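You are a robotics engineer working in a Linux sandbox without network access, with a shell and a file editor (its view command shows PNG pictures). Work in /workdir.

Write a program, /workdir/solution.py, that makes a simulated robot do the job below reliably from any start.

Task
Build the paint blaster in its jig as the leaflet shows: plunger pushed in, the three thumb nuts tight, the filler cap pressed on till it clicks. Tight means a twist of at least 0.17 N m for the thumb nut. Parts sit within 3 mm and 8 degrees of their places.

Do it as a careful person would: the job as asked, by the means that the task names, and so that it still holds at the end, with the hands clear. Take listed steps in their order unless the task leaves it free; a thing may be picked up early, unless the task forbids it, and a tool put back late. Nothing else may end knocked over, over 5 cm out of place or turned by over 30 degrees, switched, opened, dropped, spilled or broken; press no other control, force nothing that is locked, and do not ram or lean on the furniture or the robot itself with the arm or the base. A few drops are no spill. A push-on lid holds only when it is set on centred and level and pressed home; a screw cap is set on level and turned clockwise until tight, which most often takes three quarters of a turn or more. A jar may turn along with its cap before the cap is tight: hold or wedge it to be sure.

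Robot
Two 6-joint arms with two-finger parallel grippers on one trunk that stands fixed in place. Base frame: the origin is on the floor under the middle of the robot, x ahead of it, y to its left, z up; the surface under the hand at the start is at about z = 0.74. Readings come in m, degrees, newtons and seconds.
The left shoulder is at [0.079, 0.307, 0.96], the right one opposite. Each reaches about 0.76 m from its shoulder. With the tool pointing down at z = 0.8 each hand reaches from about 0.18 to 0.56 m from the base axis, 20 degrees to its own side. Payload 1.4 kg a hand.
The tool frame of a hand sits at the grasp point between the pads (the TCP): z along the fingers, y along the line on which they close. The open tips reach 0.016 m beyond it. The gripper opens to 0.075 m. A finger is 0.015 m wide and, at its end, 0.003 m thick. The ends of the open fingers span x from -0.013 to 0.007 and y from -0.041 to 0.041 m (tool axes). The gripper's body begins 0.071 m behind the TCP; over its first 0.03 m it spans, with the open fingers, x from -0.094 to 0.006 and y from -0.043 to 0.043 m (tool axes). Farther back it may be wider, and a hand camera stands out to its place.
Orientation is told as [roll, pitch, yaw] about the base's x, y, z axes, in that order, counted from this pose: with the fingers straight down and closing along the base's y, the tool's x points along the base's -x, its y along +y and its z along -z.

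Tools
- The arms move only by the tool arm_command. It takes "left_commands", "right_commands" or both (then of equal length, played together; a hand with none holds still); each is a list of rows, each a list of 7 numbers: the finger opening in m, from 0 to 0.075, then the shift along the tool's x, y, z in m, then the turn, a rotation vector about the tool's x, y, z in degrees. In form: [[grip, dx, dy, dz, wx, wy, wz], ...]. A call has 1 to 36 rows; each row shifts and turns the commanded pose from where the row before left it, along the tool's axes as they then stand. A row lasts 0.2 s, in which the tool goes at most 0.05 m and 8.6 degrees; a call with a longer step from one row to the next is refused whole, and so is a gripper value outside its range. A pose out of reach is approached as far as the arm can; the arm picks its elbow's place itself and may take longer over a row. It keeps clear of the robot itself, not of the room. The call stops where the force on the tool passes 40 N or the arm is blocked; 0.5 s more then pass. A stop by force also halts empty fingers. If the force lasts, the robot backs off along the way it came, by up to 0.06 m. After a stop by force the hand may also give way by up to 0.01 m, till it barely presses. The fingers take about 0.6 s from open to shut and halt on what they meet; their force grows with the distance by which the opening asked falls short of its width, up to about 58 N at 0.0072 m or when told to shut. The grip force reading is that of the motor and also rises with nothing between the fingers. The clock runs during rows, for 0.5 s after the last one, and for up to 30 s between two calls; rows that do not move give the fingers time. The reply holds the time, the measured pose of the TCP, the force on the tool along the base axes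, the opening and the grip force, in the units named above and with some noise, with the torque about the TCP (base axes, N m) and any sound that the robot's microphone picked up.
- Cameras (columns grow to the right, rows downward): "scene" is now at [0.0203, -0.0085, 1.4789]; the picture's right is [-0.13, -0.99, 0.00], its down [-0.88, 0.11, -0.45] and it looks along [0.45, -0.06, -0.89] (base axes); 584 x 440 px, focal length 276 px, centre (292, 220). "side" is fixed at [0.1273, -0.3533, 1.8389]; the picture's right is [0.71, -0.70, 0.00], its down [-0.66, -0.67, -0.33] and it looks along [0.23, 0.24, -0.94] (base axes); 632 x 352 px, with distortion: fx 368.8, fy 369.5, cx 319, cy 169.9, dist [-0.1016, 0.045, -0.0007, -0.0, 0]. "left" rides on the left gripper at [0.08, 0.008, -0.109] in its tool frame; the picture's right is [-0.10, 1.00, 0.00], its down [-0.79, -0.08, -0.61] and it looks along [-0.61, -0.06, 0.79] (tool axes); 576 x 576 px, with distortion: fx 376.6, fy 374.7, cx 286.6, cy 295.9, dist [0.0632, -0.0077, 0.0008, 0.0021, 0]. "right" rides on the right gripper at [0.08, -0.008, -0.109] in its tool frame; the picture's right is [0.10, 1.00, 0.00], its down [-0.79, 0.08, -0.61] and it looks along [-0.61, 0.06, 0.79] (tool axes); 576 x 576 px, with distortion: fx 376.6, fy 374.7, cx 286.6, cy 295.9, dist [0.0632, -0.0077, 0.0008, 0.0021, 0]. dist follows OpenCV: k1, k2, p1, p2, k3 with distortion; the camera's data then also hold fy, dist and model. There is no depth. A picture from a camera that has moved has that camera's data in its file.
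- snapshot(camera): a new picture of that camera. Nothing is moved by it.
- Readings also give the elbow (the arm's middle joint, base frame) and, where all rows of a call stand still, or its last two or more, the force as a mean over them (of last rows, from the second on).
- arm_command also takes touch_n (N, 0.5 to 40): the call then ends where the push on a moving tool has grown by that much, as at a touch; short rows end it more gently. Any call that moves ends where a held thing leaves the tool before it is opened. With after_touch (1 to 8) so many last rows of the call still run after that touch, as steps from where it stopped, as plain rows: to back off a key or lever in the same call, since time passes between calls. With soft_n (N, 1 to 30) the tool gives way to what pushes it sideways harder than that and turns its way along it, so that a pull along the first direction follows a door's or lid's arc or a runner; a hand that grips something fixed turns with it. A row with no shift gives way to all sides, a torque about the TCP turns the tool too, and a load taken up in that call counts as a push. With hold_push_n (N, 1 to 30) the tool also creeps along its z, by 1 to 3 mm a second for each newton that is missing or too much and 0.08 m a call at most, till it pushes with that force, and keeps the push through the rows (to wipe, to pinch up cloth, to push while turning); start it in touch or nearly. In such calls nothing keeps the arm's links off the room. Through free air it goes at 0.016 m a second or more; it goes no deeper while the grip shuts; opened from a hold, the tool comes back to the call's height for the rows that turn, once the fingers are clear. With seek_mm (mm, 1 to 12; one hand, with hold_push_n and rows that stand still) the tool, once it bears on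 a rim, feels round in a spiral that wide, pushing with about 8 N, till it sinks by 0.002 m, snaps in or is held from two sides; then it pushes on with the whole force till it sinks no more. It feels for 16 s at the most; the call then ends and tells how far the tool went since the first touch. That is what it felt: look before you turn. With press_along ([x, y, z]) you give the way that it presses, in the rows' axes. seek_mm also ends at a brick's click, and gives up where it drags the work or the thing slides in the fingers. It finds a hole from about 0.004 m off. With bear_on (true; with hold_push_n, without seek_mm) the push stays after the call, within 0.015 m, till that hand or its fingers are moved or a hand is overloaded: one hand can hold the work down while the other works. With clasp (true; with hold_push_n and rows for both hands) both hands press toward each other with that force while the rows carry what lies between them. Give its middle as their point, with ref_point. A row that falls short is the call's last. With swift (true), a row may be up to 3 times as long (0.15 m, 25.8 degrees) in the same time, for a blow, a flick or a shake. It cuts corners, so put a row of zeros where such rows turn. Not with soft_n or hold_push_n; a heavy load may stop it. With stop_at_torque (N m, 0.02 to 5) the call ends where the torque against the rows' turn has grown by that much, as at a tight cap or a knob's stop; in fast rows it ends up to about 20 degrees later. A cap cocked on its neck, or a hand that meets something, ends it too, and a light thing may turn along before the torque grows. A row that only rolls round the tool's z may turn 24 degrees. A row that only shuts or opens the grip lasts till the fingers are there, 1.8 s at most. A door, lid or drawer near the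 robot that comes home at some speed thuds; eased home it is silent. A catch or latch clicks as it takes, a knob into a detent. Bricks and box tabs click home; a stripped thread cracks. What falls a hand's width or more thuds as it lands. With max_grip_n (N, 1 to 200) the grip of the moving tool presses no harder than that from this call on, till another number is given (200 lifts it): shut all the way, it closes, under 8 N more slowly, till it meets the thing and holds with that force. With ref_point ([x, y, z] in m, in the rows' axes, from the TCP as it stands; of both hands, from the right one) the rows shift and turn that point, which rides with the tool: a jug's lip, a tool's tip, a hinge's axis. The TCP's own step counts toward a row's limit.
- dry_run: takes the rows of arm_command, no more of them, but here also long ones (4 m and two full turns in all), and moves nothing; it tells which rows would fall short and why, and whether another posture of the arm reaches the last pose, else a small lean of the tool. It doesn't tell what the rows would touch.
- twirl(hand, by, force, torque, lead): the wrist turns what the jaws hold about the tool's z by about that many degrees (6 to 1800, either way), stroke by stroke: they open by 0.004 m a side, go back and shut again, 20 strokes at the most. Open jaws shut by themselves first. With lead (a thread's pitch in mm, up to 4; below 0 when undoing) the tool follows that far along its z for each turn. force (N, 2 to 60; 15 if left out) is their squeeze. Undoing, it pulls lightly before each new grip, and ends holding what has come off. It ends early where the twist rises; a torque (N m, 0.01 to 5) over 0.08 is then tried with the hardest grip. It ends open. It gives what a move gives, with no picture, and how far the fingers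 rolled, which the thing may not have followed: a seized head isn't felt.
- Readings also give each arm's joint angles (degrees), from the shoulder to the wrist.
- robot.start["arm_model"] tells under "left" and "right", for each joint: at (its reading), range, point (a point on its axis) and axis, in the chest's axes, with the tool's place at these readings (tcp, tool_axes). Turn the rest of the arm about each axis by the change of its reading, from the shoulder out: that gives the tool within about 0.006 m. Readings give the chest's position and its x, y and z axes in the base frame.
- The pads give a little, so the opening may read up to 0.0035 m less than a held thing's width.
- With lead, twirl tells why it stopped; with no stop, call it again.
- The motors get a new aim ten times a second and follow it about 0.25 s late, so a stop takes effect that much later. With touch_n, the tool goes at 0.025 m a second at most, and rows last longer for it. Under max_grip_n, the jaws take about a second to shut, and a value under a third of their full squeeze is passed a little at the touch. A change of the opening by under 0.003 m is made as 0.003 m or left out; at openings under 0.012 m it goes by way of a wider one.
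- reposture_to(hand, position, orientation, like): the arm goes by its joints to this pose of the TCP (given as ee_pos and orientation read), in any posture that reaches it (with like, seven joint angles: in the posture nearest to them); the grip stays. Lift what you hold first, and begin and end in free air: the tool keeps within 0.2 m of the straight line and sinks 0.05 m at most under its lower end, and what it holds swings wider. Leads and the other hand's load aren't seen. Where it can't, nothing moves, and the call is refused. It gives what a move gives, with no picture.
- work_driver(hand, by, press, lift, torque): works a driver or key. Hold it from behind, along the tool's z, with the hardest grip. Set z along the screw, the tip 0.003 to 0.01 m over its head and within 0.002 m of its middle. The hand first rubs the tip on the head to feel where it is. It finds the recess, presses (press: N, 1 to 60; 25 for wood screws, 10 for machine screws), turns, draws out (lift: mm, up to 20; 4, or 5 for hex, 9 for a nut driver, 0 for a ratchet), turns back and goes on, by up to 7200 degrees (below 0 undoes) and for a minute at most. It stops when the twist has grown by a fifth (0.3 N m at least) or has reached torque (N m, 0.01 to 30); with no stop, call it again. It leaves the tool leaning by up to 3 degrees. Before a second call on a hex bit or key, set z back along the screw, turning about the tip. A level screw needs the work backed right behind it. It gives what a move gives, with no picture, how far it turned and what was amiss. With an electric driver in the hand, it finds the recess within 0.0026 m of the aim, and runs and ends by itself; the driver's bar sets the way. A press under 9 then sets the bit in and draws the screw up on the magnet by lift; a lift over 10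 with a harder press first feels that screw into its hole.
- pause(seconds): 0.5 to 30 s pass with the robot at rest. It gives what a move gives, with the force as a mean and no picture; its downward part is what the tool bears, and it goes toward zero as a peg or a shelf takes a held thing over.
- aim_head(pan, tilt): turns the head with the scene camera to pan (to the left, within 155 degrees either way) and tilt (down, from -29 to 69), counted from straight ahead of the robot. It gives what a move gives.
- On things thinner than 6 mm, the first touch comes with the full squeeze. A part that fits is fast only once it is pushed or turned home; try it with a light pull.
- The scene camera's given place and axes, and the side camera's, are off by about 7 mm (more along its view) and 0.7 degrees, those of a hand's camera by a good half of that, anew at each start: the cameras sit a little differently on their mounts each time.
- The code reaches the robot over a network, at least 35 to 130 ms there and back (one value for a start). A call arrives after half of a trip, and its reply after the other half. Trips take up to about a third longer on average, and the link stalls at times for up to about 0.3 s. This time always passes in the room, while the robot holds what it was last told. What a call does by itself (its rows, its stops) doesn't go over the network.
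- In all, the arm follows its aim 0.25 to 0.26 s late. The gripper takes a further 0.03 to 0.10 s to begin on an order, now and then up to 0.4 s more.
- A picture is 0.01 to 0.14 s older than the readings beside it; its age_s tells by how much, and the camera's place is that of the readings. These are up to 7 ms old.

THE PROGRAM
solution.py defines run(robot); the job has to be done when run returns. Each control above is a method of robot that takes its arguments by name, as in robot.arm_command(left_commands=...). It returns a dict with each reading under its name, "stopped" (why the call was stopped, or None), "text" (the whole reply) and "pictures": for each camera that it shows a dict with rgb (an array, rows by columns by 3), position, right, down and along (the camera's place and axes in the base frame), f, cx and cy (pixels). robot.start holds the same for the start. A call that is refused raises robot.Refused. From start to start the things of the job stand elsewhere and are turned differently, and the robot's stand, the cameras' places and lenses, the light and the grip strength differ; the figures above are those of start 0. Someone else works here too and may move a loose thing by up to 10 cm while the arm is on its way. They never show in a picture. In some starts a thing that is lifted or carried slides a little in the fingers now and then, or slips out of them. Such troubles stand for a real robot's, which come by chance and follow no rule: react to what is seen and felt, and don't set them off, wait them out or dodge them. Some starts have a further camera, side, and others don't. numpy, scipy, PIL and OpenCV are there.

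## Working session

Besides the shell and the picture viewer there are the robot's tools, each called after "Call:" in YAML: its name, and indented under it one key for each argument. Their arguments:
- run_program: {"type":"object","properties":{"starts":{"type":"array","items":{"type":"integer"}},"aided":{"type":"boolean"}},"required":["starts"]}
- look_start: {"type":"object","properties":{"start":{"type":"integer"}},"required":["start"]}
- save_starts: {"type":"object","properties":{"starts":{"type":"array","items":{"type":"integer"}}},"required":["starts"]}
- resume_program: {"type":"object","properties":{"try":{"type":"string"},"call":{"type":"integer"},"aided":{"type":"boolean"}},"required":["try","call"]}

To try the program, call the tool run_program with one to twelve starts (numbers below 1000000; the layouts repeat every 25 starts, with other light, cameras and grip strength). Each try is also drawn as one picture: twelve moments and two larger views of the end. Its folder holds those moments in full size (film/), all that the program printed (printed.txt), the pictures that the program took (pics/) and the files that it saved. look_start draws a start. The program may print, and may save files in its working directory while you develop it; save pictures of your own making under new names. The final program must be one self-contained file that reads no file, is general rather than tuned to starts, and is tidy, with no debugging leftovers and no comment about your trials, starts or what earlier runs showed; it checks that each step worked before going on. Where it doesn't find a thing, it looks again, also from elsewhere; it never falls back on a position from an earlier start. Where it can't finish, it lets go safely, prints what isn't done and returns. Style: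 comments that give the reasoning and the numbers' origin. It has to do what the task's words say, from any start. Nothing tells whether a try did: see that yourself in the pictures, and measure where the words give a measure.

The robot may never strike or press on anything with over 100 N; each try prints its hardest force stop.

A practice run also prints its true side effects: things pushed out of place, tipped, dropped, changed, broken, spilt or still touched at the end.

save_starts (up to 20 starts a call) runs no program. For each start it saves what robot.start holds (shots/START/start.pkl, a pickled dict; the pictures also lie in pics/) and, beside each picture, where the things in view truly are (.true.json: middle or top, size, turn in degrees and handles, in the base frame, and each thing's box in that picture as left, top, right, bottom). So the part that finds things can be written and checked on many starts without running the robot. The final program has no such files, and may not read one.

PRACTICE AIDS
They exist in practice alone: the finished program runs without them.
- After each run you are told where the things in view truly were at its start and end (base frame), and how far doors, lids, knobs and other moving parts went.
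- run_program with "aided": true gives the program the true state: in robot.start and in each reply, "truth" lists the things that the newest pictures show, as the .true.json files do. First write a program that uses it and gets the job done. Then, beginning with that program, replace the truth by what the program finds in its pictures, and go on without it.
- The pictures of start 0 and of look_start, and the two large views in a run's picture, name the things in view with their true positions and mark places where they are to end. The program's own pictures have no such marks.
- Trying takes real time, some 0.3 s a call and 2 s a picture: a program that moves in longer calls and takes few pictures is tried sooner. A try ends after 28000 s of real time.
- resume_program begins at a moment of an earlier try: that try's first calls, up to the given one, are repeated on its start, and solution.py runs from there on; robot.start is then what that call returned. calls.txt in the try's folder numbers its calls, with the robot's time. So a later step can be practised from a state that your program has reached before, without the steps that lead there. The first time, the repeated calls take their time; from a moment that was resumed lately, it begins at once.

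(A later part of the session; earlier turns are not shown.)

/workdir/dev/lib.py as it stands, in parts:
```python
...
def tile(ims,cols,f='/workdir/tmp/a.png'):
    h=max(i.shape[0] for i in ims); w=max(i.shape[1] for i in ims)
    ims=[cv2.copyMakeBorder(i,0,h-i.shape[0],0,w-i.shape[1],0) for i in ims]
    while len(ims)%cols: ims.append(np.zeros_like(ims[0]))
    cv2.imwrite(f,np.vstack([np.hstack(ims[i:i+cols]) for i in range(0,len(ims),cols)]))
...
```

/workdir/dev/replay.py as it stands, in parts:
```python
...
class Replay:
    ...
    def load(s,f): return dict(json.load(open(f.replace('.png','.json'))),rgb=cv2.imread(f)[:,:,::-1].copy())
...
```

Call:
run_program:
  starts: [300,304,305,306,307,308,309,312]

```text
start 300: the program ran to its end; ended at 1461 s after 595 calls; force stops 0; side effects: none; picture: runs/033_start300/film.png
truly, at the start (base frame, m): pump cylinder middle [0.588, -0.409, 0.754], turned 24.0 degrees; blaster plunger middle [0.611, 0.346, 0.754], turned -15.0 degrees; valve block middle [0.475, -0.384, 0.753], turned 169.0 degrees; blaster barrel middle [0.414, -0.397, 0.748], turned -111.0 degrees; nozzle middle [0.402, -0.6, 0.749], turned -147.0 degrees; blaster trigger middle [0.618, -0.057, 0.746], turned 73.0 degrees; trigger spring middle [0.623, -0.001, 0.746], turned -49.0 degrees; air chamber middle [0.616, -0.148, 0.753], turned -68.0 degrees; blaster tank middle [0.514, 0.153, 0.761], turned -11.0 degrees; blaster cover middle [0.347, 0.196, 0.754], turned -93.0 degrees; filler cap middle [0.288, -0.17, 0.746], turned -65.0 degrees; thumb nut middle [0.342, -0.364, 0.745], turned 109.0 degrees; thumb nut middle [0.28, -0.013, 0.745], turned -135.0 degrees; thumb nut middle [0.246, -0.43, 0.745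], turned -69.0 degrees; studded blaster shell middle [0.425, -0.083, 0.771], turned -90.0 degrees
truly, at the end (base frame, m): pump cylinder middle [0.452, -0.133, 0.765], turned -89.0 degrees; blaster plunger middle [0.452, -0.179, 0.765], turned -90.0 degrees; valve block middle [0.465, -0.072, 0.763], turned -90.0 degrees; blaster barrel middle [0.482, -0.128, 0.765], turned -89.0 degrees; nozzle middle [0.483, -0.194, 0.765], turned -91.0 degrees; blaster trigger middle [0.435, -0.038, 0.765], turned -92.0 degrees; air chamber middle [0.399, 0.002, 0.764], turned -103.0 degrees; blaster tank middle [0.524, -0.081, 0.769], turned -90.0 degrees; blaster cover middle [0.425, -0.084, 0.779], turned -90.0 degrees; filler cap middle [0.529, -0.096, 0.788], turned -64.0 degrees; thumb nut middle [0.483, 0.003, 0.788], turned 113.0 degrees; thumb nut middle [0.465, -0.186, 0.788], turned -156.0 degrees; thumb nut middle [0.363, 0.01, 0.788], turned -109.0 degrees; plunger rest middle [0.566, 0.319, 0.745], turned -113.0 degrees
spring: the spring does not go down in its place; trying again
The blaster is built.

start 304: the program ran to its end; ended at 1676 s after 688 calls; force stops 0; side effects: none; picture: runs/033_start304/film.png
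truly, at the start (base frame, m): pump cylinder middle [0.614, -0.063, 0.754], turned -79.0 degrees; blaster plunger middle [0.481, 0.301, 0.749], turned 79.0 degrees; valve block middle [0.484, -0.266, 0.753], turned 46.0 degrees; blaster barrel middle [0.34, -0.438, 0.748], turned 106.0 degrees; nozzle middle [0.61, -0.14, 0.749], turned 152.0 degrees; blaster trigger middle [0.68, -0.371, 0.746], turned 30.0 degrees; trigger spring middle [0.644, 0.098, 0.746], turned -178.0 degrees; air chamber middle [0.366, -0.233, 0.753], turned -2.0 degrees; blaster tank middle [0.259, 0.011, 0.761], turned -119.0 degrees; blaster cover middle [0.348, 0.344, 0.754], turned -90.0 degrees; filler cap middle [0.429, -0.382, 0.746], turned 77.0 degrees; thumb nut middle [0.558, -0.229, 0.745], turned -12.0 degrees; thumb nut middle [0.495, -0.344, 0.745], turned -152.0 degrees; thumb nut middle [0.584, -0.297, 0.745], turned 35.0 degrees; studded blaster shell middle [0.425, 0.017, 0.771], turned -90.0 degrees
truly, at the end (base frame, m): pump cylinder middle [0.451, -0.032, 0.765], turned -91.0 degrees; blaster plunger middle [0.45, -0.077, 0.765], turned -91.0 degrees; valve block middle [0.465, 0.029, 0.763], turned -90.0 degrees; blaster barrel middle [0.482, -0.027, 0.765], turned -90.0 degrees; nozzle middle [0.481, -0.093, 0.765], turned -90.0 degrees; blaster trigger middle [0.435, 0.063, 0.765], turned -91.0 degrees; trigger spring middle [0.46, 0.082, 0.765], turned -90.0 degrees; air chamber middle [0.4, 0.104, 0.764], turned -103.0 degrees; blaster tank middle [0.523, 0.019, 0.769], turned -91.0 degrees; blaster cover middle [0.425, 0.017, 0.779], turned -90.0 degrees; filler cap middle [0.528, 0.004, 0.788], turned 152.0 degrees; thumb nut middle [0.485, 0.103,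 0.788], turned 117.0 degrees; thumb nut middle [0.463, -0.085, 0.788], turned -92.0 degrees; thumb nut middle [0.365, 0.112, 0.788], turned 124.0 degrees; plunger rest middle [0.55, 0.365, 0.745], turned -90.0 degrees
tank: the tank is not where it was; trying again
The blaster is built.

start 305: the program ran to its end; ended at 1420 s after 588 calls; force stops 0; side effects: none; picture: runs/033_start305/film.png
truly, at the start (base frame, m): pump cylinder middle [0.579, -0.362, 0.754], turned 77.0 degrees; blaster plunger middle [0.568, 0.166, 0.749], turned -71.0 degrees; valve block middle [0.469, -0.324, 0.753], turned 69.0 degrees; blaster barrel middle [0.458, -0.242, 0.748], turned 70.0 degrees; nozzle middle [0.239, -0.146, 0.749], turned 146.0 degrees; blaster trigger middle [0.23, -0.002, 0.746], turned -145.0 degrees; trigger spring middle [0.613, 0.336, 0.746], turned 106.0 degrees; air chamber middle [0.546, -0.241, 0.753], turned 56.0 degrees; blaster tank middle [0.396, 0.394, 0.761], turned 63.0 degrees; blaster cover middle [0.235, 0.306, 0.754], turned -101.0 degrees; filler cap middle [0.539, -0.189, 0.746], turned 105.0 degrees; thumb nut middle [0.358, -0.241, 0.745], turned -55.0 degrees; thumb nut middle [0.564, -0.079, 0.745], turned -6.0 degrees; thumb nut middle [0.449, -0.429, 0.745], turned -16.0 degrees; studded blaster shell middle [0.375, 0.016, 0.771], turned -90.0 degrees; plunger rest middle [0.5, 0.365, 0.745], turned -90.0 degrees
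truly, at the end (base frame, m): pump cylinder middle [0.401, -0.032, 0.765], turned -90.0 degrees; blaster plunger middle [0.401, -0.079, 0.765], turned -90.0 degrees; valve block middle [0.415, 0.029, 0.763], turned -90.0 degrees; blaster barrel middle [0.432, -0.027, 0.765], turned 90.0 degrees; nozzle middle [0.432, -0.093, 0.765], turned -89.0 degrees; blaster trigger middle [0.385, 0.063, 0.765], turned -91.0 degrees; trigger spring middle [0.41, 0.083, 0.765], turned 89.0 degrees; air chamber middle [0.349, 0.104, 0.764], turned 77.0 degrees; blaster tank middle [0.474, 0.02, 0.769], turned -90.0 degrees; blaster cover middle [0.376, 0.017, 0.779], turned -90.0 degrees; filler cap middle [0.479, 0.005, 0.788], turned 161.0 degrees; thumb nut middle [0.435, 0.103, 0.788], turned 2.0 degrees; thumb nut middle [0.315, 0.112, 0.788], turned 85.0 degrees; thumb nut middle [0.414, -0.086, 0.788], turned 30.0 degrees; plunger rest middle [0.5, 0.365, 0.745], turned -90.0 degrees
valve block: the valve block is not where it was; trying again
The blaster is built.

start 306: the program ran to its end; ended at 1406 s after 570 calls; force stops 0; side effects: none; picture: runs/033_start306/film.png
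truly, at the start (base frame, m): pump cylinder middle [0.36, -0.304, 0.754], turned 79.0 degrees; blaster plunger middle [0.609, 0.397, 0.752], turned 171.0 degrees; valve block middle [0.589, -0.379, 0.753], turned -53.0 degrees; blaster barrel middle [0.522, -0.232, 0.748], turned 148.0 degrees; nozzle middle [0.281, -0.154, 0.749], turned -129.0 degrees; blaster trigger middle [0.407, -0.521, 0.746], turned 179.0 degrees; trigger spring middle [0.648, 0.256, 0.746], turned -152.0 degrees; air chamber middle [0.628, -0.458, 0.753], turned -145.0 degrees; blaster tank middle [0.561, 0.181, 0.761], turned -134.0 degrees; blaster cover middle [0.382, 0.27, 0.754], turned 98.0 degrees; filler cap middle [0.476, -0.314, 0.746], turned -7.0 degrees; thumb nut middle [0.288, -0.03, 0.745], turned -51.0 degrees; thumb nut middle [0.363, -0.415, 0.745], turned 72.0 degrees; thumb nut middle [0.474, -0.42, 0.745], turned -170.0 degrees; studded blaster shell middle [0.425, -0.034, 0.771], turned -90.0 degrees
truly, at the end (base frame, m): pump cylinder middle [0.45, -0.083, 0.765], turned -91.0 degrees; blaster plunger middle [0.45, -0.127, 0.765], turned -90.0 degrees; valve block middle [0.465, -0.022, 0.763], turned -90.0 degrees; blaster barrel middle [0.481, -0.078, 0.765], turned -90.0 degrees; nozzle middle [0.481, -0.144, 0.765], turned -90.0 degrees; blaster trigger middle [0.435, 0.012, 0.765], turned -90.0 degrees; trigger spring middle [0.46, 0.031, 0.765], turned 90.0 degrees; air chamber middle [0.4, 0.053, 0.764], turned -103.0 degrees; blaster tank middle [0.524, -0.031, 0.769], turned -90.0 degrees; blaster cover middle [0.426, -0.033, 0.779], turned -90.0 degrees; filler cap middle [0.529, -0.046, 0.788], turned 51.0 degrees; thumb nut middle [0.485, 0.052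, 0.788], turned 81.0 degrees; thumb nut middle [0.365, 0.061, 0.788], turned 121.0 degrees; thumb nut middle [0.463, -0.137, 0.788], turned -124.0 degrees; plunger rest middle [0.546, 0.37, 0.745], turned -107.0 degrees
The blaster is built.

start 307: the program ran to its end; ended at 1665 s after 699 calls; force stops 0; side effects: none; picture: runs/033_start307/film.png
truly, at the start (base frame, m): pump cylinder middle [0.51, -0.282, 0.754], turned -36.0 degrees; blaster plunger middle [0.737, 0.169, 0.749], turned 164.0 degrees; valve block middle [0.658, -0.425, 0.753], turned 126.0 degrees; blaster barrel middle [0.397, -0.409, 0.748], turned 130.0 degrees; nozzle middle [0.348, -0.26, 0.749], turned 49.0 degrees; blaster trigger middle [0.289, -0.26, 0.746], turned 153.0 degrees; trigger spring middle [0.33, 0.128, 0.746], turned 18.0 degrees; air chamber middle [0.613, -0.287, 0.753], turned 136.0 degrees; blaster tank middle [0.567, 0.185, 0.761], turned -148.0 degrees; blaster cover middle [0.372, 0.295, 0.754], turned -119.0 degrees; filler cap middle [0.288, -0.443, 0.746], turned -28.0 degrees; thumb nut middle [0.43, -0.486, 0.745], turned 98.0 degrees; thumb nut middle [0.624, -0.223, 0.745], turned -68.0 degrees; thumb nut middle [0.376, -0.489, 0.745], turned -19.0 degrees; studded blaster shell middle [0.425, -0.034, 0.771], turned -90.0 degrees
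truly, at the end (base frame, m): pump cylinder middle [0.451, -0.083, 0.765], turned -90.0 degrees; blaster plunger middle [0.45, -0.127, 0.765], turned -90.0 degrees; valve block middle [0.465, -0.022, 0.763], turned -91.0 degrees; blaster barrel middle [0.482, -0.078, 0.765], turned -91.0 degrees; nozzle middle [0.481, -0.144, 0.765], turned -90.0 degrees; blaster trigger middle [0.435, 0.012, 0.765], turned -92.0 degrees; air chamber middle [0.4, 0.053, 0.764], turned 76.0 degrees; blaster tank middle [0.524, -0.031, 0.769], turned -92.0 degrees; blaster cover middle [0.425, -0.033, 0.779], turned -90.0 degrees; filler cap middle [0.528, -0.046, 0.788], turned 6.0 degrees; thumb nut middle [0.365, 0.061, 0.788], turned 136.0 degrees; thumb nut middle [0.485, 0.052, 0.788], turned -35.0 degrees; thumb nut middle [0.463, -0.137, 0.788], turned 10.0 degrees; plunger rest middle [0.55, 0.315, 0.745], turned -90.0 degrees
pump cylinder: the pump cylinder is not where it was; trying again
trigger: the trigger does not go down in its place; trying again
The blaster is built.

start 308: the program ran to its end; ended at 1426 s after 578 calls; force stops 0; side effects: none; picture: runs/033_start308/film.png
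truly, at the start (base frame, m): pump cylinder middle [0.735, -0.3, 0.754], turned -73.0 degrees; blaster plunger middle [0.566, 0.425, 0.749], turned 154.0 degrees; valve block middle [0.501, -0.399, 0.753], turned -152.0 degrees; blaster barrel middle [0.342, -0.208, 0.748], turned -172.0 degrees; nozzle middle [0.479, -0.223, 0.749], turned 173.0 degrees; blaster trigger middle [0.563, -0.244, 0.746], turned -175.0 degrees; air chamber middle [0.624, -0.25, 0.753], turned -73.0 degrees; blaster tank middle [0.615, 0.095, 0.761], turned 123.0 degrees; blaster cover middle [0.384, 0.333, 0.754], turned -69.0 degrees; filler cap middle [0.315, -0.309, 0.746], turned 73.0 degrees; thumb nut middle [0.266, -0.072, 0.745], turned -61.0 degrees; thumb nut middle [0.462, -0.275, 0.745], turned -22.0 degrees; thumb nut middle [0.476, -0.173, 0.745], turned 77.0 degrees; studded blaster shell middle [0.425, 0.016, 0.771], turned -90.0 degrees
truly, at the end (base frame, m): pump cylinder middle [0.451, -0.032, 0.765], turned -90.0 degrees; blaster plunger middle [0.451, -0.079, 0.765], turned -90.0 degrees; valve block middle [0.465, 0.029, 0.763], turned -90.0 degrees; blaster barrel middle [0.482, -0.027, 0.765], turned -91.0 degrees; nozzle middle [0.482, -0.093, 0.765], turned -90.0 degrees; blaster trigger middle [0.434, 0.062, 0.765], turned -89.0 degrees; air chamber middle [0.399, 0.103, 0.764], turned -103.0 degrees; blaster tank middle [0.524, 0.019, 0.769], turned -91.0 degrees; blaster cover middle [0.425, 0.017, 0.779], turned -90.0 degrees; filler cap middle [0.528, 0.004, 0.788], turned 106.0 degrees; thumb nut middle [0.484, 0.103, 0.788], turned 0.0 degrees; thumb nut middle [0.364, 0.112, 0.788], turned 73.0 degrees; thumb nut middle [0.463, -0.086, 0.788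], turned 61.0 degrees
pump cylinder: the fingers missed the pump cylinder; trying again
The blaster is built.

start 309: the program ran to its end; ended at 1444 s after 618 calls; force stops 0; side effects: none; picture: runs/033_start309/film.png
truly, at the start (base frame, m): pump cylinder middle [0.567, -0.517, 0.754], turned 18.0 degrees; blaster plunger middle [0.666, 0.267, 0.749], turned -127.0 degrees; valve block middle [0.523, -0.317, 0.753], turned -99.0 degrees; blaster barrel middle [0.298, -0.338, 0.748], turned 33.0 degrees; nozzle middle [0.442, -0.317, 0.749], turned 102.0 degrees; blaster trigger middle [0.233, -0.219, 0.746], turned -56.0 degrees; trigger spring middle [0.418, 0.254, 0.746], turned -45.0 degrees; air chamber middle [0.404, -0.473, 0.753], turned 144.0 degrees; blaster tank middle [0.493, 0.123, 0.761], turned -96.0 degrees; blaster cover middle [0.284, 0.207, 0.754], turned -95.0 degrees; filler cap middle [0.225, -0.358, 0.746], turned -1.0 degrees; thumb nut middle [0.287, -0.419, 0.745], turned 32.0 degrees; thumb nut middle [0.231, -0.458, 0.745], turned 64.0 degrees; thumb nut middle [0.353, -0.562, 0.745], turned -178.0 degrees; studded blaster shell middle [0.375, -0.084, 0.771], turned -90.0 degrees; plunger rest middle [0.5, 0.265, 0.745], turned -90.0 degrees
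truly, at the end (base frame, m): pump cylinder middle [0.401, -0.133, 0.765], turned -90.0 degrees; blaster plunger middle [0.4, -0.177, 0.765], turned -91.0 degrees; valve block middle [0.415, -0.072, 0.763], turned -90.0 degrees; blaster barrel middle [0.432, -0.128, 0.765], turned 89.0 degrees; nozzle middle [0.431, -0.194, 0.765], turned -90.0 degrees; blaster trigger middle [0.385, -0.038, 0.765], turned -93.0 degrees; air chamber middle [0.35, 0.003, 0.764], turned 77.0 degrees; blaster tank middle [0.474, -0.082, 0.769], turned -91.0 degrees; blaster cover middle [0.375, -0.084, 0.779], turned -91.0 degrees; filler cap middle [0.479, -0.097, 0.788], turned -160.0 degrees; thumb nut middle [0.413, -0.187, 0.788], turned 47.0 degrees; thumb nut middle [0.315, 0.011, 0.788], turned 97.0 degrees; thumb nut middle [0.435, 0.002, 0.788], turned -154.0 degrees; plunger rest middle [0.5, 0.265, 0.745], turned -90.0 degrees
filler cap: the filler cap does not go on; trying again
The blaster is built.

start 312: the program ran to its end; ended at 1679 s after 717 calls; force stops 0; side effects: none; picture: runs/033_start312/film.png
truly, at the start (base frame, m): pump cylinder middle [0.59, -0.137, 0.754], turned 137.0 degrees; blaster plunger middle [0.697, 0.38, 0.749], turned 102.0 degrees; valve block middle [0.432, -0.244, 0.753], turned -37.0 degrees; blaster barrel middle [0.382, -0.339, 0.748], turned 74.0 degrees; nozzle middle [0.328, -0.083, 0.749], turned -64.0 degrees; blaster trigger middle [0.672, 0.131, 0.746], turned -5.0 degrees; trigger spring middle [0.696, 0.229, 0.746], turned 146.0 degrees; air chamber middle [0.556, -0.279, 0.753], turned -109.0 degrees; blaster tank middle [0.576, 0.314, 0.761], turned -90.0 degrees; blaster cover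 middle [0.43, 0.443, 0.754], turned -78.0 degrees; filler cap middle [0.691, -0.012, 0.746], turned -106.0 degrees; thumb nut middle [0.525, -0.206, 0.745], turned -139.0 degrees; thumb nut middle [0.39, -0.151, 0.745], turned -82.0 degrees; thumb nut middle [0.491, -0.135, 0.745], turned 110.0 degrees; studded blaster shell middle [0.475, 0.116, 0.771], turned -90.0 degrees; plunger rest middle [0.6, 0.465, 0.745], turned -90.0 degrees
truly, at the end (base frame, m): pump cylinder middle [0.5, 0.068, 0.765], turned -90.0 degrees; blaster plunger middle [0.5, 0.021, 0.765], turned -91.0 degrees; valve block middle [0.515, 0.128, 0.763], turned -91.0 degrees; blaster barrel middle [0.532, 0.072, 0.765], turned -90.0 degrees; nozzle middle [0.531, 0.006, 0.765], turned -92.0 degrees; blaster trigger middle [0.485, 0.162, 0.765], turned -90.0 degrees; air chamber middle [0.45, 0.203, 0.764], turned -103.0 degrees; blaster tank middle [0.573, 0.119, 0.769], turned -90.0 degrees; blaster cover middle [0.474, 0.117, 0.779], turned -90.0 degrees; filler cap middle [0.578, 0.104, 0.788], turned -78.0 degrees; thumb nut middle [0.415, 0.211, 0.788], turned -13.0 degrees; thumb nut middle [0.535, 0.202, 0.788], turned -44.0 degrees; thumb nut middle [0.513, 0.014, 0.788], turned 128.0 degrees; plunger rest middle [0.6, 0.465, 0.745], turned -90.0 degrees
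air chamber: the air chamber is not where it was; trying again
spring: the spring is beyond this grasp; trying again
thumb nut: the thumb nut is not where it was; trying again
The blaster is built.
```

```bash
cd /workdir; cmp solution.py bak/final_c14b.py && echo same; ls runs | tail -20; ls runs/033_start300; ls runs/033_start300/pics | head -100; cat dev/endcheck.py
```

```text
same
031_start154
031_start155
031_start156
031_start157
032_start201
032_start202
032_start203
032_start210
032_start211
032_start213
032_start219
032_start222
033_start300
033_start304
033_start305
033_start306
033_start307
033_start308
033_start309
033_start312
calls.txt
film
film.png
pics
printed.txt
solution.py
000_left.json
000_left.png
000_right.json
000_right.png
000_scene.json
000_scene.png
000_side.json
000_side.png
004_scene.json
004_scene.png
007_left.json
007_left.png
009_left.json
009_left.png
011_left.json
011_left.png
014_left.json
014_left.png
018_right.json
018_right.png
021_right.json
021_right.png
024_right.json
024_right.png
026_right.json
026_right.png
029_right.json
029_right.png
031_right.json
031_right.png
034_right.json
034_right.png
036_right.json
036_right.png
039_right.json
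039_right.png
041_right.json
041_right.png
044_right.json
044_right.png
048_left.json
048_left.png
050_left.json
050_left.png
053_left.json
053_left.png
055_left.json
055_left.png
058_left.json
058_left.png
060_left.json
060_left.png
063_left.json
063_left.png
067_right.json
067_right.png
069_right.json
069_right.png
078_right.json
078_right.png
080_right.json
080_right.png
082_right.json
082_right.png
091_right.json
091_right.png
093_right.json
093_right.png
095_right.json
095_right.png
101_right.json
101_right.png
104_right.json
104_right.png
106_right.json
106_right.png
125_right.json
125_right.png
127_right.json
127_right.png
130_right.json
130_right.png
137_right.json
137_right.png
140_right.json
140_right.png
147_right.json
147_right.png
149_right.json
149_right.png
154_right.json
154_right.png
158_right.json
158_right.png
160_right.json
160_right.png
167_right.json
167_right.png
170_right.json
170_right.png
"""endcheck.py: errors of the true end poses (typed in from run replies, mm) against the places"""
import numpy as np,sys
PLACE={'cyl':(152.1,20.5,17),'plu':(197.5,20.5,17),'val':(91.4,34.9,15),'bar':(147.3,51.5,17),'noz':(214.3,51.5,17),'tri':(58.7,4,17),'spr':(37.9,30,17),'air':(17,-31.2,16),'tan':(100.4,93.3,21),'cov':(103.5,-5.3,31),'cap':(116,98.5,40)}
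NUTS=[(16.8,54.1,40),(206.2,34.1,40),(8.8,-66.2,40)]
def check(tag,S,txt):
    o=[]; w=(0,0)
    for item in txt.split(';'):
        n,*v=item.split(); x,y,z,yaw=map(float,v); p=np.array([S[1]+103.5-y,x-S[0]-5,z-748])
        d=min(np.linalg.norm(p-q) for q in NUTS) if n=='nut' else np.linalg.norm(p-PLACE[n])
        per=180 if n in('bar','spr','air') else 360
        a=0 if n in('nut','cap') else (yaw+90+13*(n=='air')+per/2)%per-per/2
        o.append(f'{n} {d:.1f}/{a:.0f}'); w=max(w[0],d),max(w[1],abs(a))
    print(tag,f'worst {w[0]:.1f} mm {w[1]:.0f} deg |',' '.join(o))
```

```bash
cd /workdir; cat runs/033_start300/printed.txt; cat runs/033_start307/printed.txt; head -5 runs/033_start300/calls.txt; wc -l runs/033_start*/calls.txt; cat dev/lib.py | head -60
```

```text
spring: the spring does not go down in its place; trying again
The blaster is built.
pump cylinder: the pump cylinder is not where it was; trying again
trigger: the trigger does not go down in its place; trying again
The blaster is built.
1 4.2 s arm_command
2 7.2 s arm_command
3 7.2 s snapshot
4 13.2 s arm_command
5 13.3 s snapshot
   595 runs/033_start300/calls.txt
   688 runs/033_start304/calls.txt
   588 runs/033_start305/calls.txt
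   570 runs/033_start306/calls.txt
   699 runs/033_start307/calls.txt
   578 runs/033_start308/calls.txt
   618 runs/033_start309/calls.txt
   717 runs/033_start312/calls.txt
  5053 total
import glob,json,pickle,sys,time
for _f in sorted(glob.glob('/workdir/src/[a-y]_*.py')): exec(compile(open(_f).read(),_f,'exec'))
said=[]
def say(*a): said.append(a)
def note(*a): pass
def small(T): return untwist(T)*[1,1,1,57.3,57.3,57.3]
np.set_printoptions(precision=2,suppress=True,linewidth=170)
Picture.call=0
def loadpic(f):
    p=json.load(open(f.replace('.png','.json'))); p['rgb']=cv2.imread(f)[:,:,::-1].copy(); return Picture(p)
def draw(pic,px,col=(0,0,255),sc=3,im=None,gam=0.7):
    if im is None: im=cv2.resize((255*(pic.rgb[:,:,::-1]/255.)**gam).astype(np.uint8),None,fx=sc,fy=sc,interpolation=cv2.INTER_CUBIC)
    for p in px: cv2.circle(im,tuple((((p+0.5)*sc-0.5)*16).round().astype(int).tolist()),12,col,-1,cv2.LINE_AA,4)
    return im
def crop(pic,c,r,sc,px=(),gam=0.7,flip=True):
    M=np.array([[sc,0,(r-c[0])*sc],[0,sc,(r-c[1])*sc]],float); n=int(2*r*sc)
    im=cv2.warpAffine((255*(pic.rgb[:,:,::-1]/255.)**gam).astype(np.uint8),M,(n,n),flags=cv2.INTER_CUBIC)
    for k,q in enumerate(px):
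        for p in q: cv2.circle(im,tuple(((M@np.r_[p,1])*16).round().astype(int).tolist()),11,[(0,0,255),(0,255,0),(255,0,0),(255,0,255)][k%4],-1,cv2.LINE_AA,4)
    return im[::-1,::-1].copy() if flip else im
def tile(ims,cols,f='/workdir/tmp/a.png'):
    h=max(i.shape[0] for i in ims); w=max(i.shape[1] for i in ims)
    ims=[cv2.copyMakeBorder(i,0,h-i.shape[0],0,w-i.shape[1],0) for i in ims]
    while len(ims)%cols: ims.append(np.zeros_like(ims[0]))
    cv2.imwrite(f,np.vstack([np.hstack(ims[i:i+cols]) for i in range(0,len(ims),cols)]))
def rp(prm): return ' '.join(f'{k}={v:.1f}' for k,v in prm.items())
def reading(r,h):
    return pose(Rotation.from_euler('xyz',r[h+'_orientation'],degrees=True).as_matrix()@np.diag([-1,1,-1]),np.array(r[h+'_ee_pos'])*1000)
def bundle2(fn,prm,free,views,Ts,sig,pri=2.0,step=2.0,rough=False):
    """views: dict(pic, g(group), arg, up, keep, mask); Ts: {group: [T, T0, weights]}"""
    m=len(free); G_=list(Ts); N=m+6*len(G_); H=np.zeros((N,N)); b=np.zeros(N); res=[]; cache={}
    for j,g in enumerate(G_):
        ix=np.arange(m+6*j,m+6*j+6); T,T0,pw=Ts[g]; H[ix,ix]+=np.r_[[.02]*3,[20]*3]+pw; b[ix]-=pw*untwist(inv(T0)@T)
    for v in views:
        arg=v.get('arg',()); 
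        if arg not in cache:
            sh=Shape(fn(prm,*arg),step,rough); dV=[]
            for k in free:
                q=dict(prm); q[k]+=0.05; dV.append((np.vstack([s.reshape(-1,3) for s,_ in fn(q,*arg)])-sh.verts)/0.05)
            cache[arg]=sh,np.array(dV).reshape(m,len(sh.verts),3)
        sh,dV=cache[arg]; j=G_.index(v['g']); ix=np.r_[:m,m+6*j:m+6*j+6]; T=Ts[v['g']][0]; pic=v['pic']
        e=Edges(pic,sh,T,v.get('others',()),most=2000)
        if v.get('keep'): e.only(v['keep'](sh.points[e.index]))
        if v.get('outline'): e.only(e.outline)
        if v.get('mask') is not None:
            px=pic.pixels(apply(T,sh.points[e.index])).round().astype(int); e.only(~v['mask'][px[:,1],px[:,0]])
        i=e.index; v['px']=pic.pixels(apply(T,sh.points[i]))
        if len(i)==0: res.append((0,0)); continue
        o,w,G=e.match(T,sig); q=w.mean(); w=w*e.weight; P=sh.points[i]
        f=sh.frac[i][None,:,None]; dP=dV[:,sh.ends[i,0]]*(1-f)+dV[:,sh.ends[i,1]]*f
        J=np.c_[(dP*G).sum(2).T,G,np.cross(P,G)]
        H[np.ix_(ix,ix)]+=J.T@(J*w[:,None]); b[ix]+=J.T@(w*o); res.append((np.sqrt((w*o*o).sum()/max(w.sum(),1e-9)),q))
    H[np.arange(m),np.arange(m)]+=4/pri**2
    d=np.linalg.solve(H,b)
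    for k,x in zip(free,d): prm[k]+=x
    for j,g in enumerate(G_): Ts[g][0]=Ts[g][0]@twist(d[m+6*j:m+6*j+6])
    return np.array(res)
MOUNT={h:pose(square_up(np.array([[s*.0965,.9953,0],[-.7870,s*.0763,-.6122],[-.6093,s*.059,.7907]]).T),(80,-8*s,-109.4)) for h,s in (('left',-1),('right',1))}
def outline(pic,sh,T,others=()): return pic.pixels(apply(T,sh.points[Edges(pic,sh,T,others,2000).index]))
@functools.cache
```

```bash
cd /workdir; cut -c1-200 runs/033_start300/calls.txt | sed -n 1,400p | awk 'NR%1==0' | grep -n snapshot | wc -l; ls runs/033_start300/pics/*.png | sed 's/.*\///' | tr '\n' ' '
```

```text
115
000_left.png 000_right.png 000_scene.png 000_side.png 004_scene.png 007_left.png 009_left.png 011_left.png 014_left.png 018_right.png 021_right.png 024_right.png 026_right.png 029_right.png 031_right.png 034_right.png 036_right.png 039_right.png 041_right.png 044_right.png 048_left.png 050_left.png 053_left.png 055_left.png 058_left.png 060_left.png 063_left.png 067_right.png 069_right.png 078_right.png 080_right.png 082_right.png 091_right.png 093_right.png 095_right.png 101_right.png 104_right.png 106_right.png 125_right.png 127_right.png 130_right.png 137_right.png 140_right.png 147_right.png 149_right.png 154_right.png 158_right.png 160_right.png 167_right.png 170_right.png 172_right.png 175_left.png 177_left.png 185_left.png 187_left.png 195_right.png 197_right.png 204_right.png 206_right.png 208_right.png 223_right.png 226_right.png 228_right.png 230_right.png 237_right.png 240_right.png 242_right.png 248_right.png 250_right.png 252_right.png 258_right.png 260_right.png 262_right.png 269_right.png 272_right.png 274_right.png 276_right.png 278_right.png 284_right.png 286_right.png 289_right.png 305_right.png 316_left.png 318_left.png 320_left.png 322_left.png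 325_left.png 327_left.png 332_left.png 334_left.png 336_left.png 343_left.png 347_right.png 349_right.png 354_right.png 356_right.png 363_right.png 365_right.png 372_right.png 374_right.png 376_right.png 384_right.png 387_right.png 389_right.png 392_left.png 394_left.png 399_left.png 401_left.png 409_right.png 411_right.png 416_right.png 418_right.png 420_right.png 431_right.png 434_left.png 436_left.png 441_left.png 443_left.png 445_left.png 462_left.png 465_right.png 467_right.png 470_right.png 472_right.png 477_right.png 479_right.png 481_right.png 483_right.png 519_right.png 521_right.png 523_right.png 525_right.png 530_right.png 532_right.png 534_right.png 567_right.png 569_right.png 571_right.png 573_right.png 579_right.png 581_right.png 583_right.png 618_right.png 620_right.png 622_right.png 624_right.png 629_right.png 631_right.png 633_right.png 644_right.png 646_right.png 648_right.png 650_right.png 
```

```bash
cd /workdir; cmp solution.py bak/final_c14b.py && echo same; cd dev; ./R <<'E'
import cv2,glob,numpy as np
from lib import *
fs=sorted(glob.glob('/workdir/runs/033_start300/pics/*.png'))
fs=[f for f in fs if 340<=int(f.split('/')[-1][:3])<=485]
ims=[]
for f in fs:
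    im=cv2.resize(cv2.imread(f)[::-1,::-1],(200,200),interpolation=cv2.INTER_AREA).copy()
    cv2.putText(im,f.split('/')[-1][:-4],(3,14),0,0.45,(0,0,255),1)
    ims.append(im)
tile(ims,8)
E
```

```text
same
```

View /workdir/tmp/a.png

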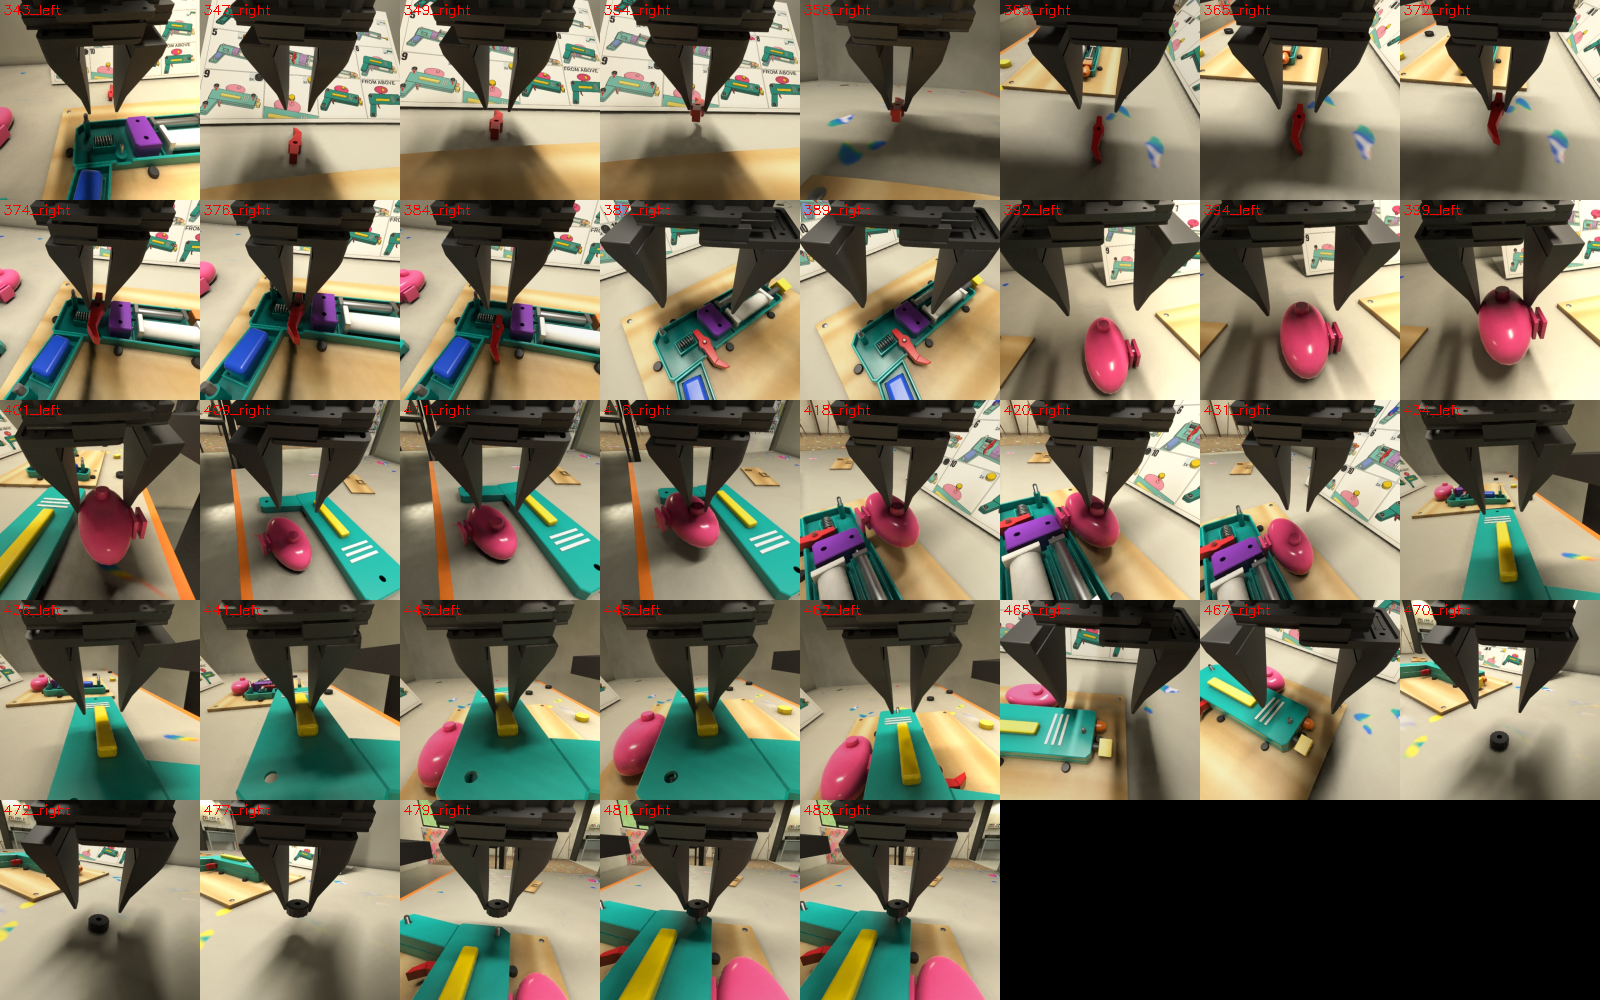

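```bash
cd /workdir/dev; cat > precover.py <<'E'
"""precover.py: the last hand pictures of a try in which the open shell (purple valve and red trigger) is seen"""
import cv2,glob,numpy as np
from lib import tile
def precover(runs,n=4):
    ims=[]
    for r in runs:
        got=[]
        for f in sorted(glob.glob(f'/workdir/runs/{r}/pics/*_left.png')+glob.glob(f'/workdir/runs/{r}/pics/*_right.png')):
            im=cv2.imread(f); h=cv2.cvtColor(im,cv2.COLOR_BGR2HSV)
            purple=(h[...,0]>125)&(h[...,0]<150)&(h[...,1]>110)&(h[...,2]>40)
            red=((h[...,0]<6)|(h[...,0]>176))&(h[...,1]>140)&(h[...,2]>50)
            if purple.sum()>1200 and red.sum()>700:
                ys,xs=np.nonzero(purple); got.append((f,im,int(np.median(xs)),int(np.median(ys))))
        pick=got[-6:]; pick=[pick[i] for i in np.linspace(0,len(pick)-1,n).round().astype(int)] if pick else []
        for f,im,x,y in pick:
            im=cv2.copyMakeBorder(im,200,200,200,200,0)[y+20:y+380,x+20:x+380][::-1,::-1]
            im=(255*(im/255.)**0.75).astype(np.uint8).copy()
            cv2.putText(im,r[-3:]+' '+f.split('/')[-1][:-4],(3,14),0,0.5,(0,0,255),1); ims.append(im)
        ims+=[np.zeros((360,360,3),np.uint8)]*(n-len(pick))
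    tile(ims,n)
E
./R <<'E'
from precover import *
precover(['033_start307','033_start308','033_start309','033_start312'])
E
```

```text
(no output)
```

View /workdir/tmp/a.png

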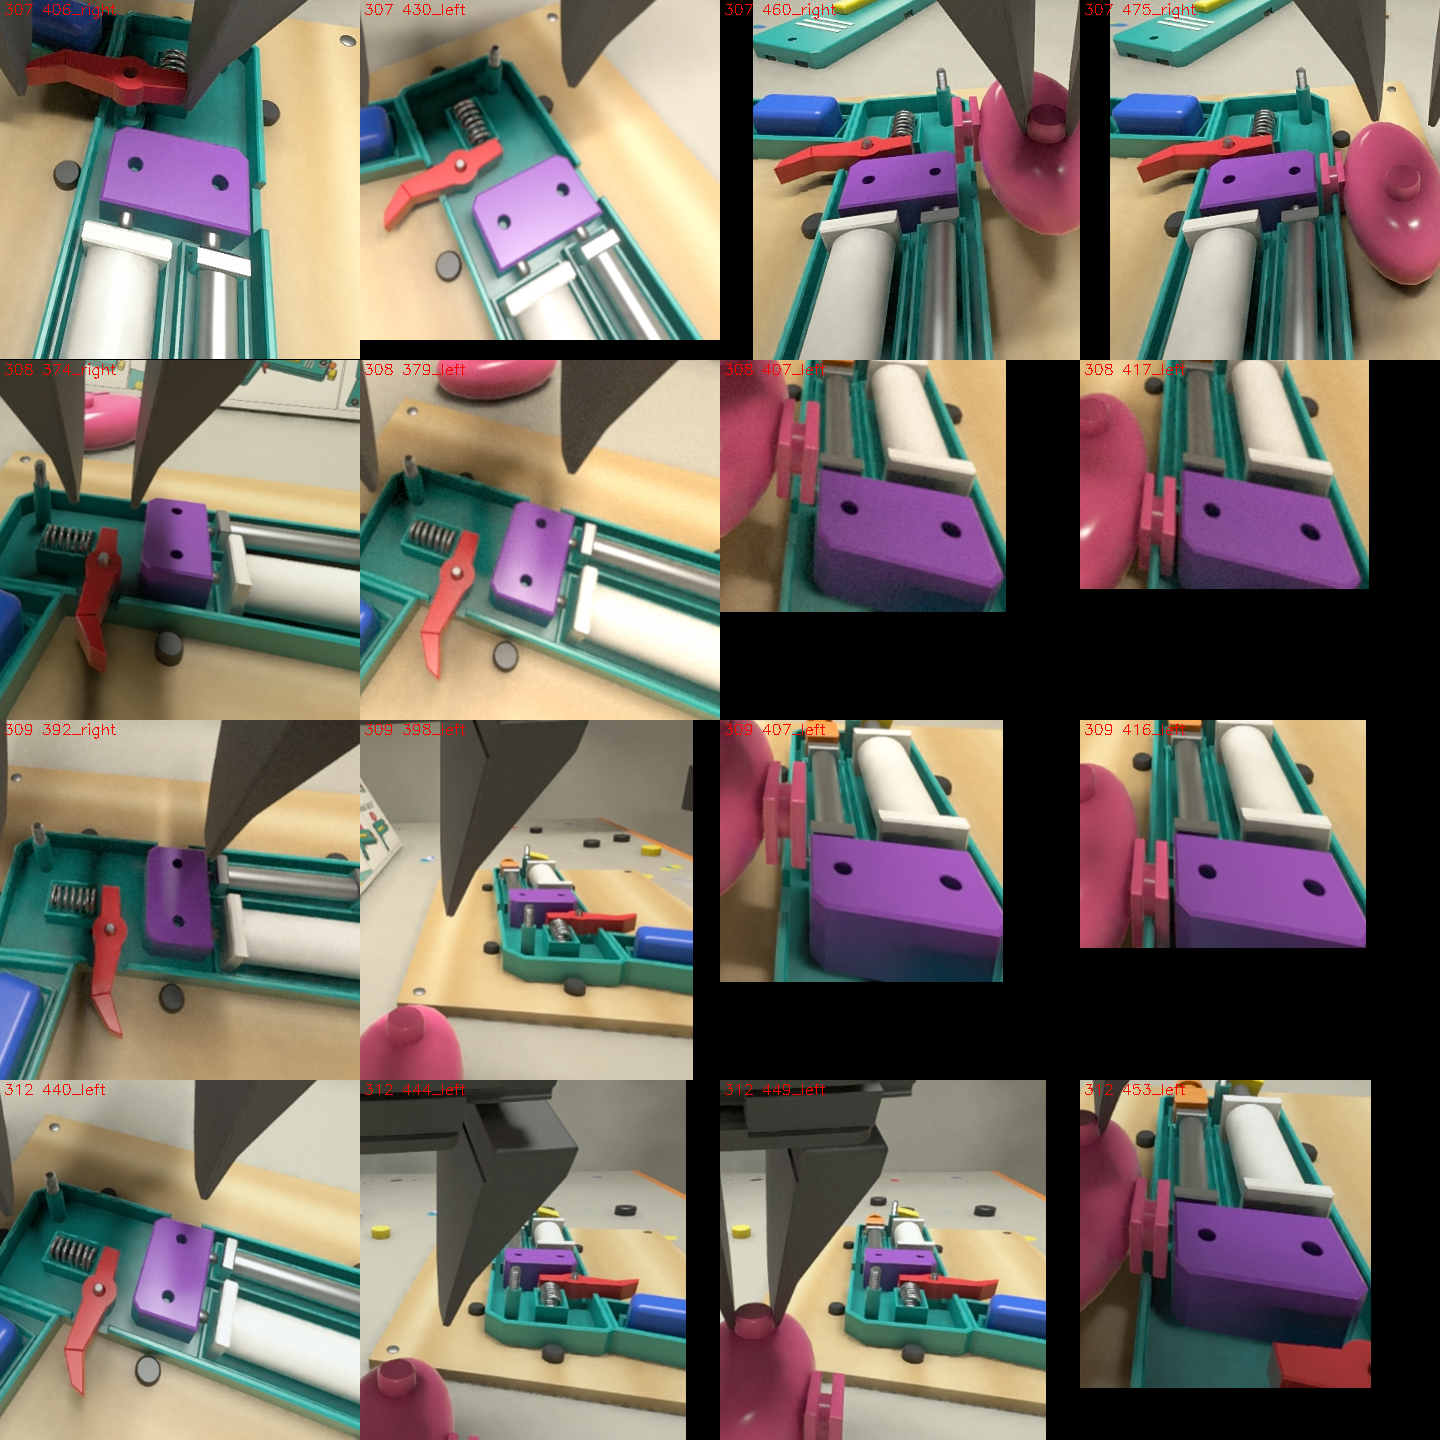

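```bash
cd /workdir; ls shots | tr '\n' ' '; echo; python - <<'E'
import json,glob
for s in (0,6):
    seen=set()
    for f in glob.glob(f'/workdir/shots/{s}/pics/*.true.json')+glob.glob(f'/workdir/shots/{s}/*.true.json'):
        d=json.load(open(f)); 
        items=d if isinstance(d,list) else d.get('things',d)
        for t in (items if isinstance(items,list) else items.values()):
            n=t.get('name','')
            if 'rest' in n and n not in seen:
                seen.add(n); print(s,t)
E
```

```text
0 1 10 11 12 13 14 15 16 17 18 19 2 20 21 22 23 24 25 26 27 28 29 3 4 5 6 7 8 9 
0 {'name': 'plunger rest', 'centre': [0.566, 0.318, 0.745], 'size': [0.124, 0.064, 0.011], 'yaw': -113.0, 'tilt': 0, 'foot_top_z': [0.74, 0.751], 'box': [259, 44, 288, 78]}
6 {'name': 'plunger rest', 'centre': [0.546, 0.37, 0.745], 'size': [0.124, 0.064, 0.011], 'yaw': -107.0, 'tilt': 0, 'foot_top_z': [0.74, 0.751], 'box': [225, 75, 258, 111]}
```

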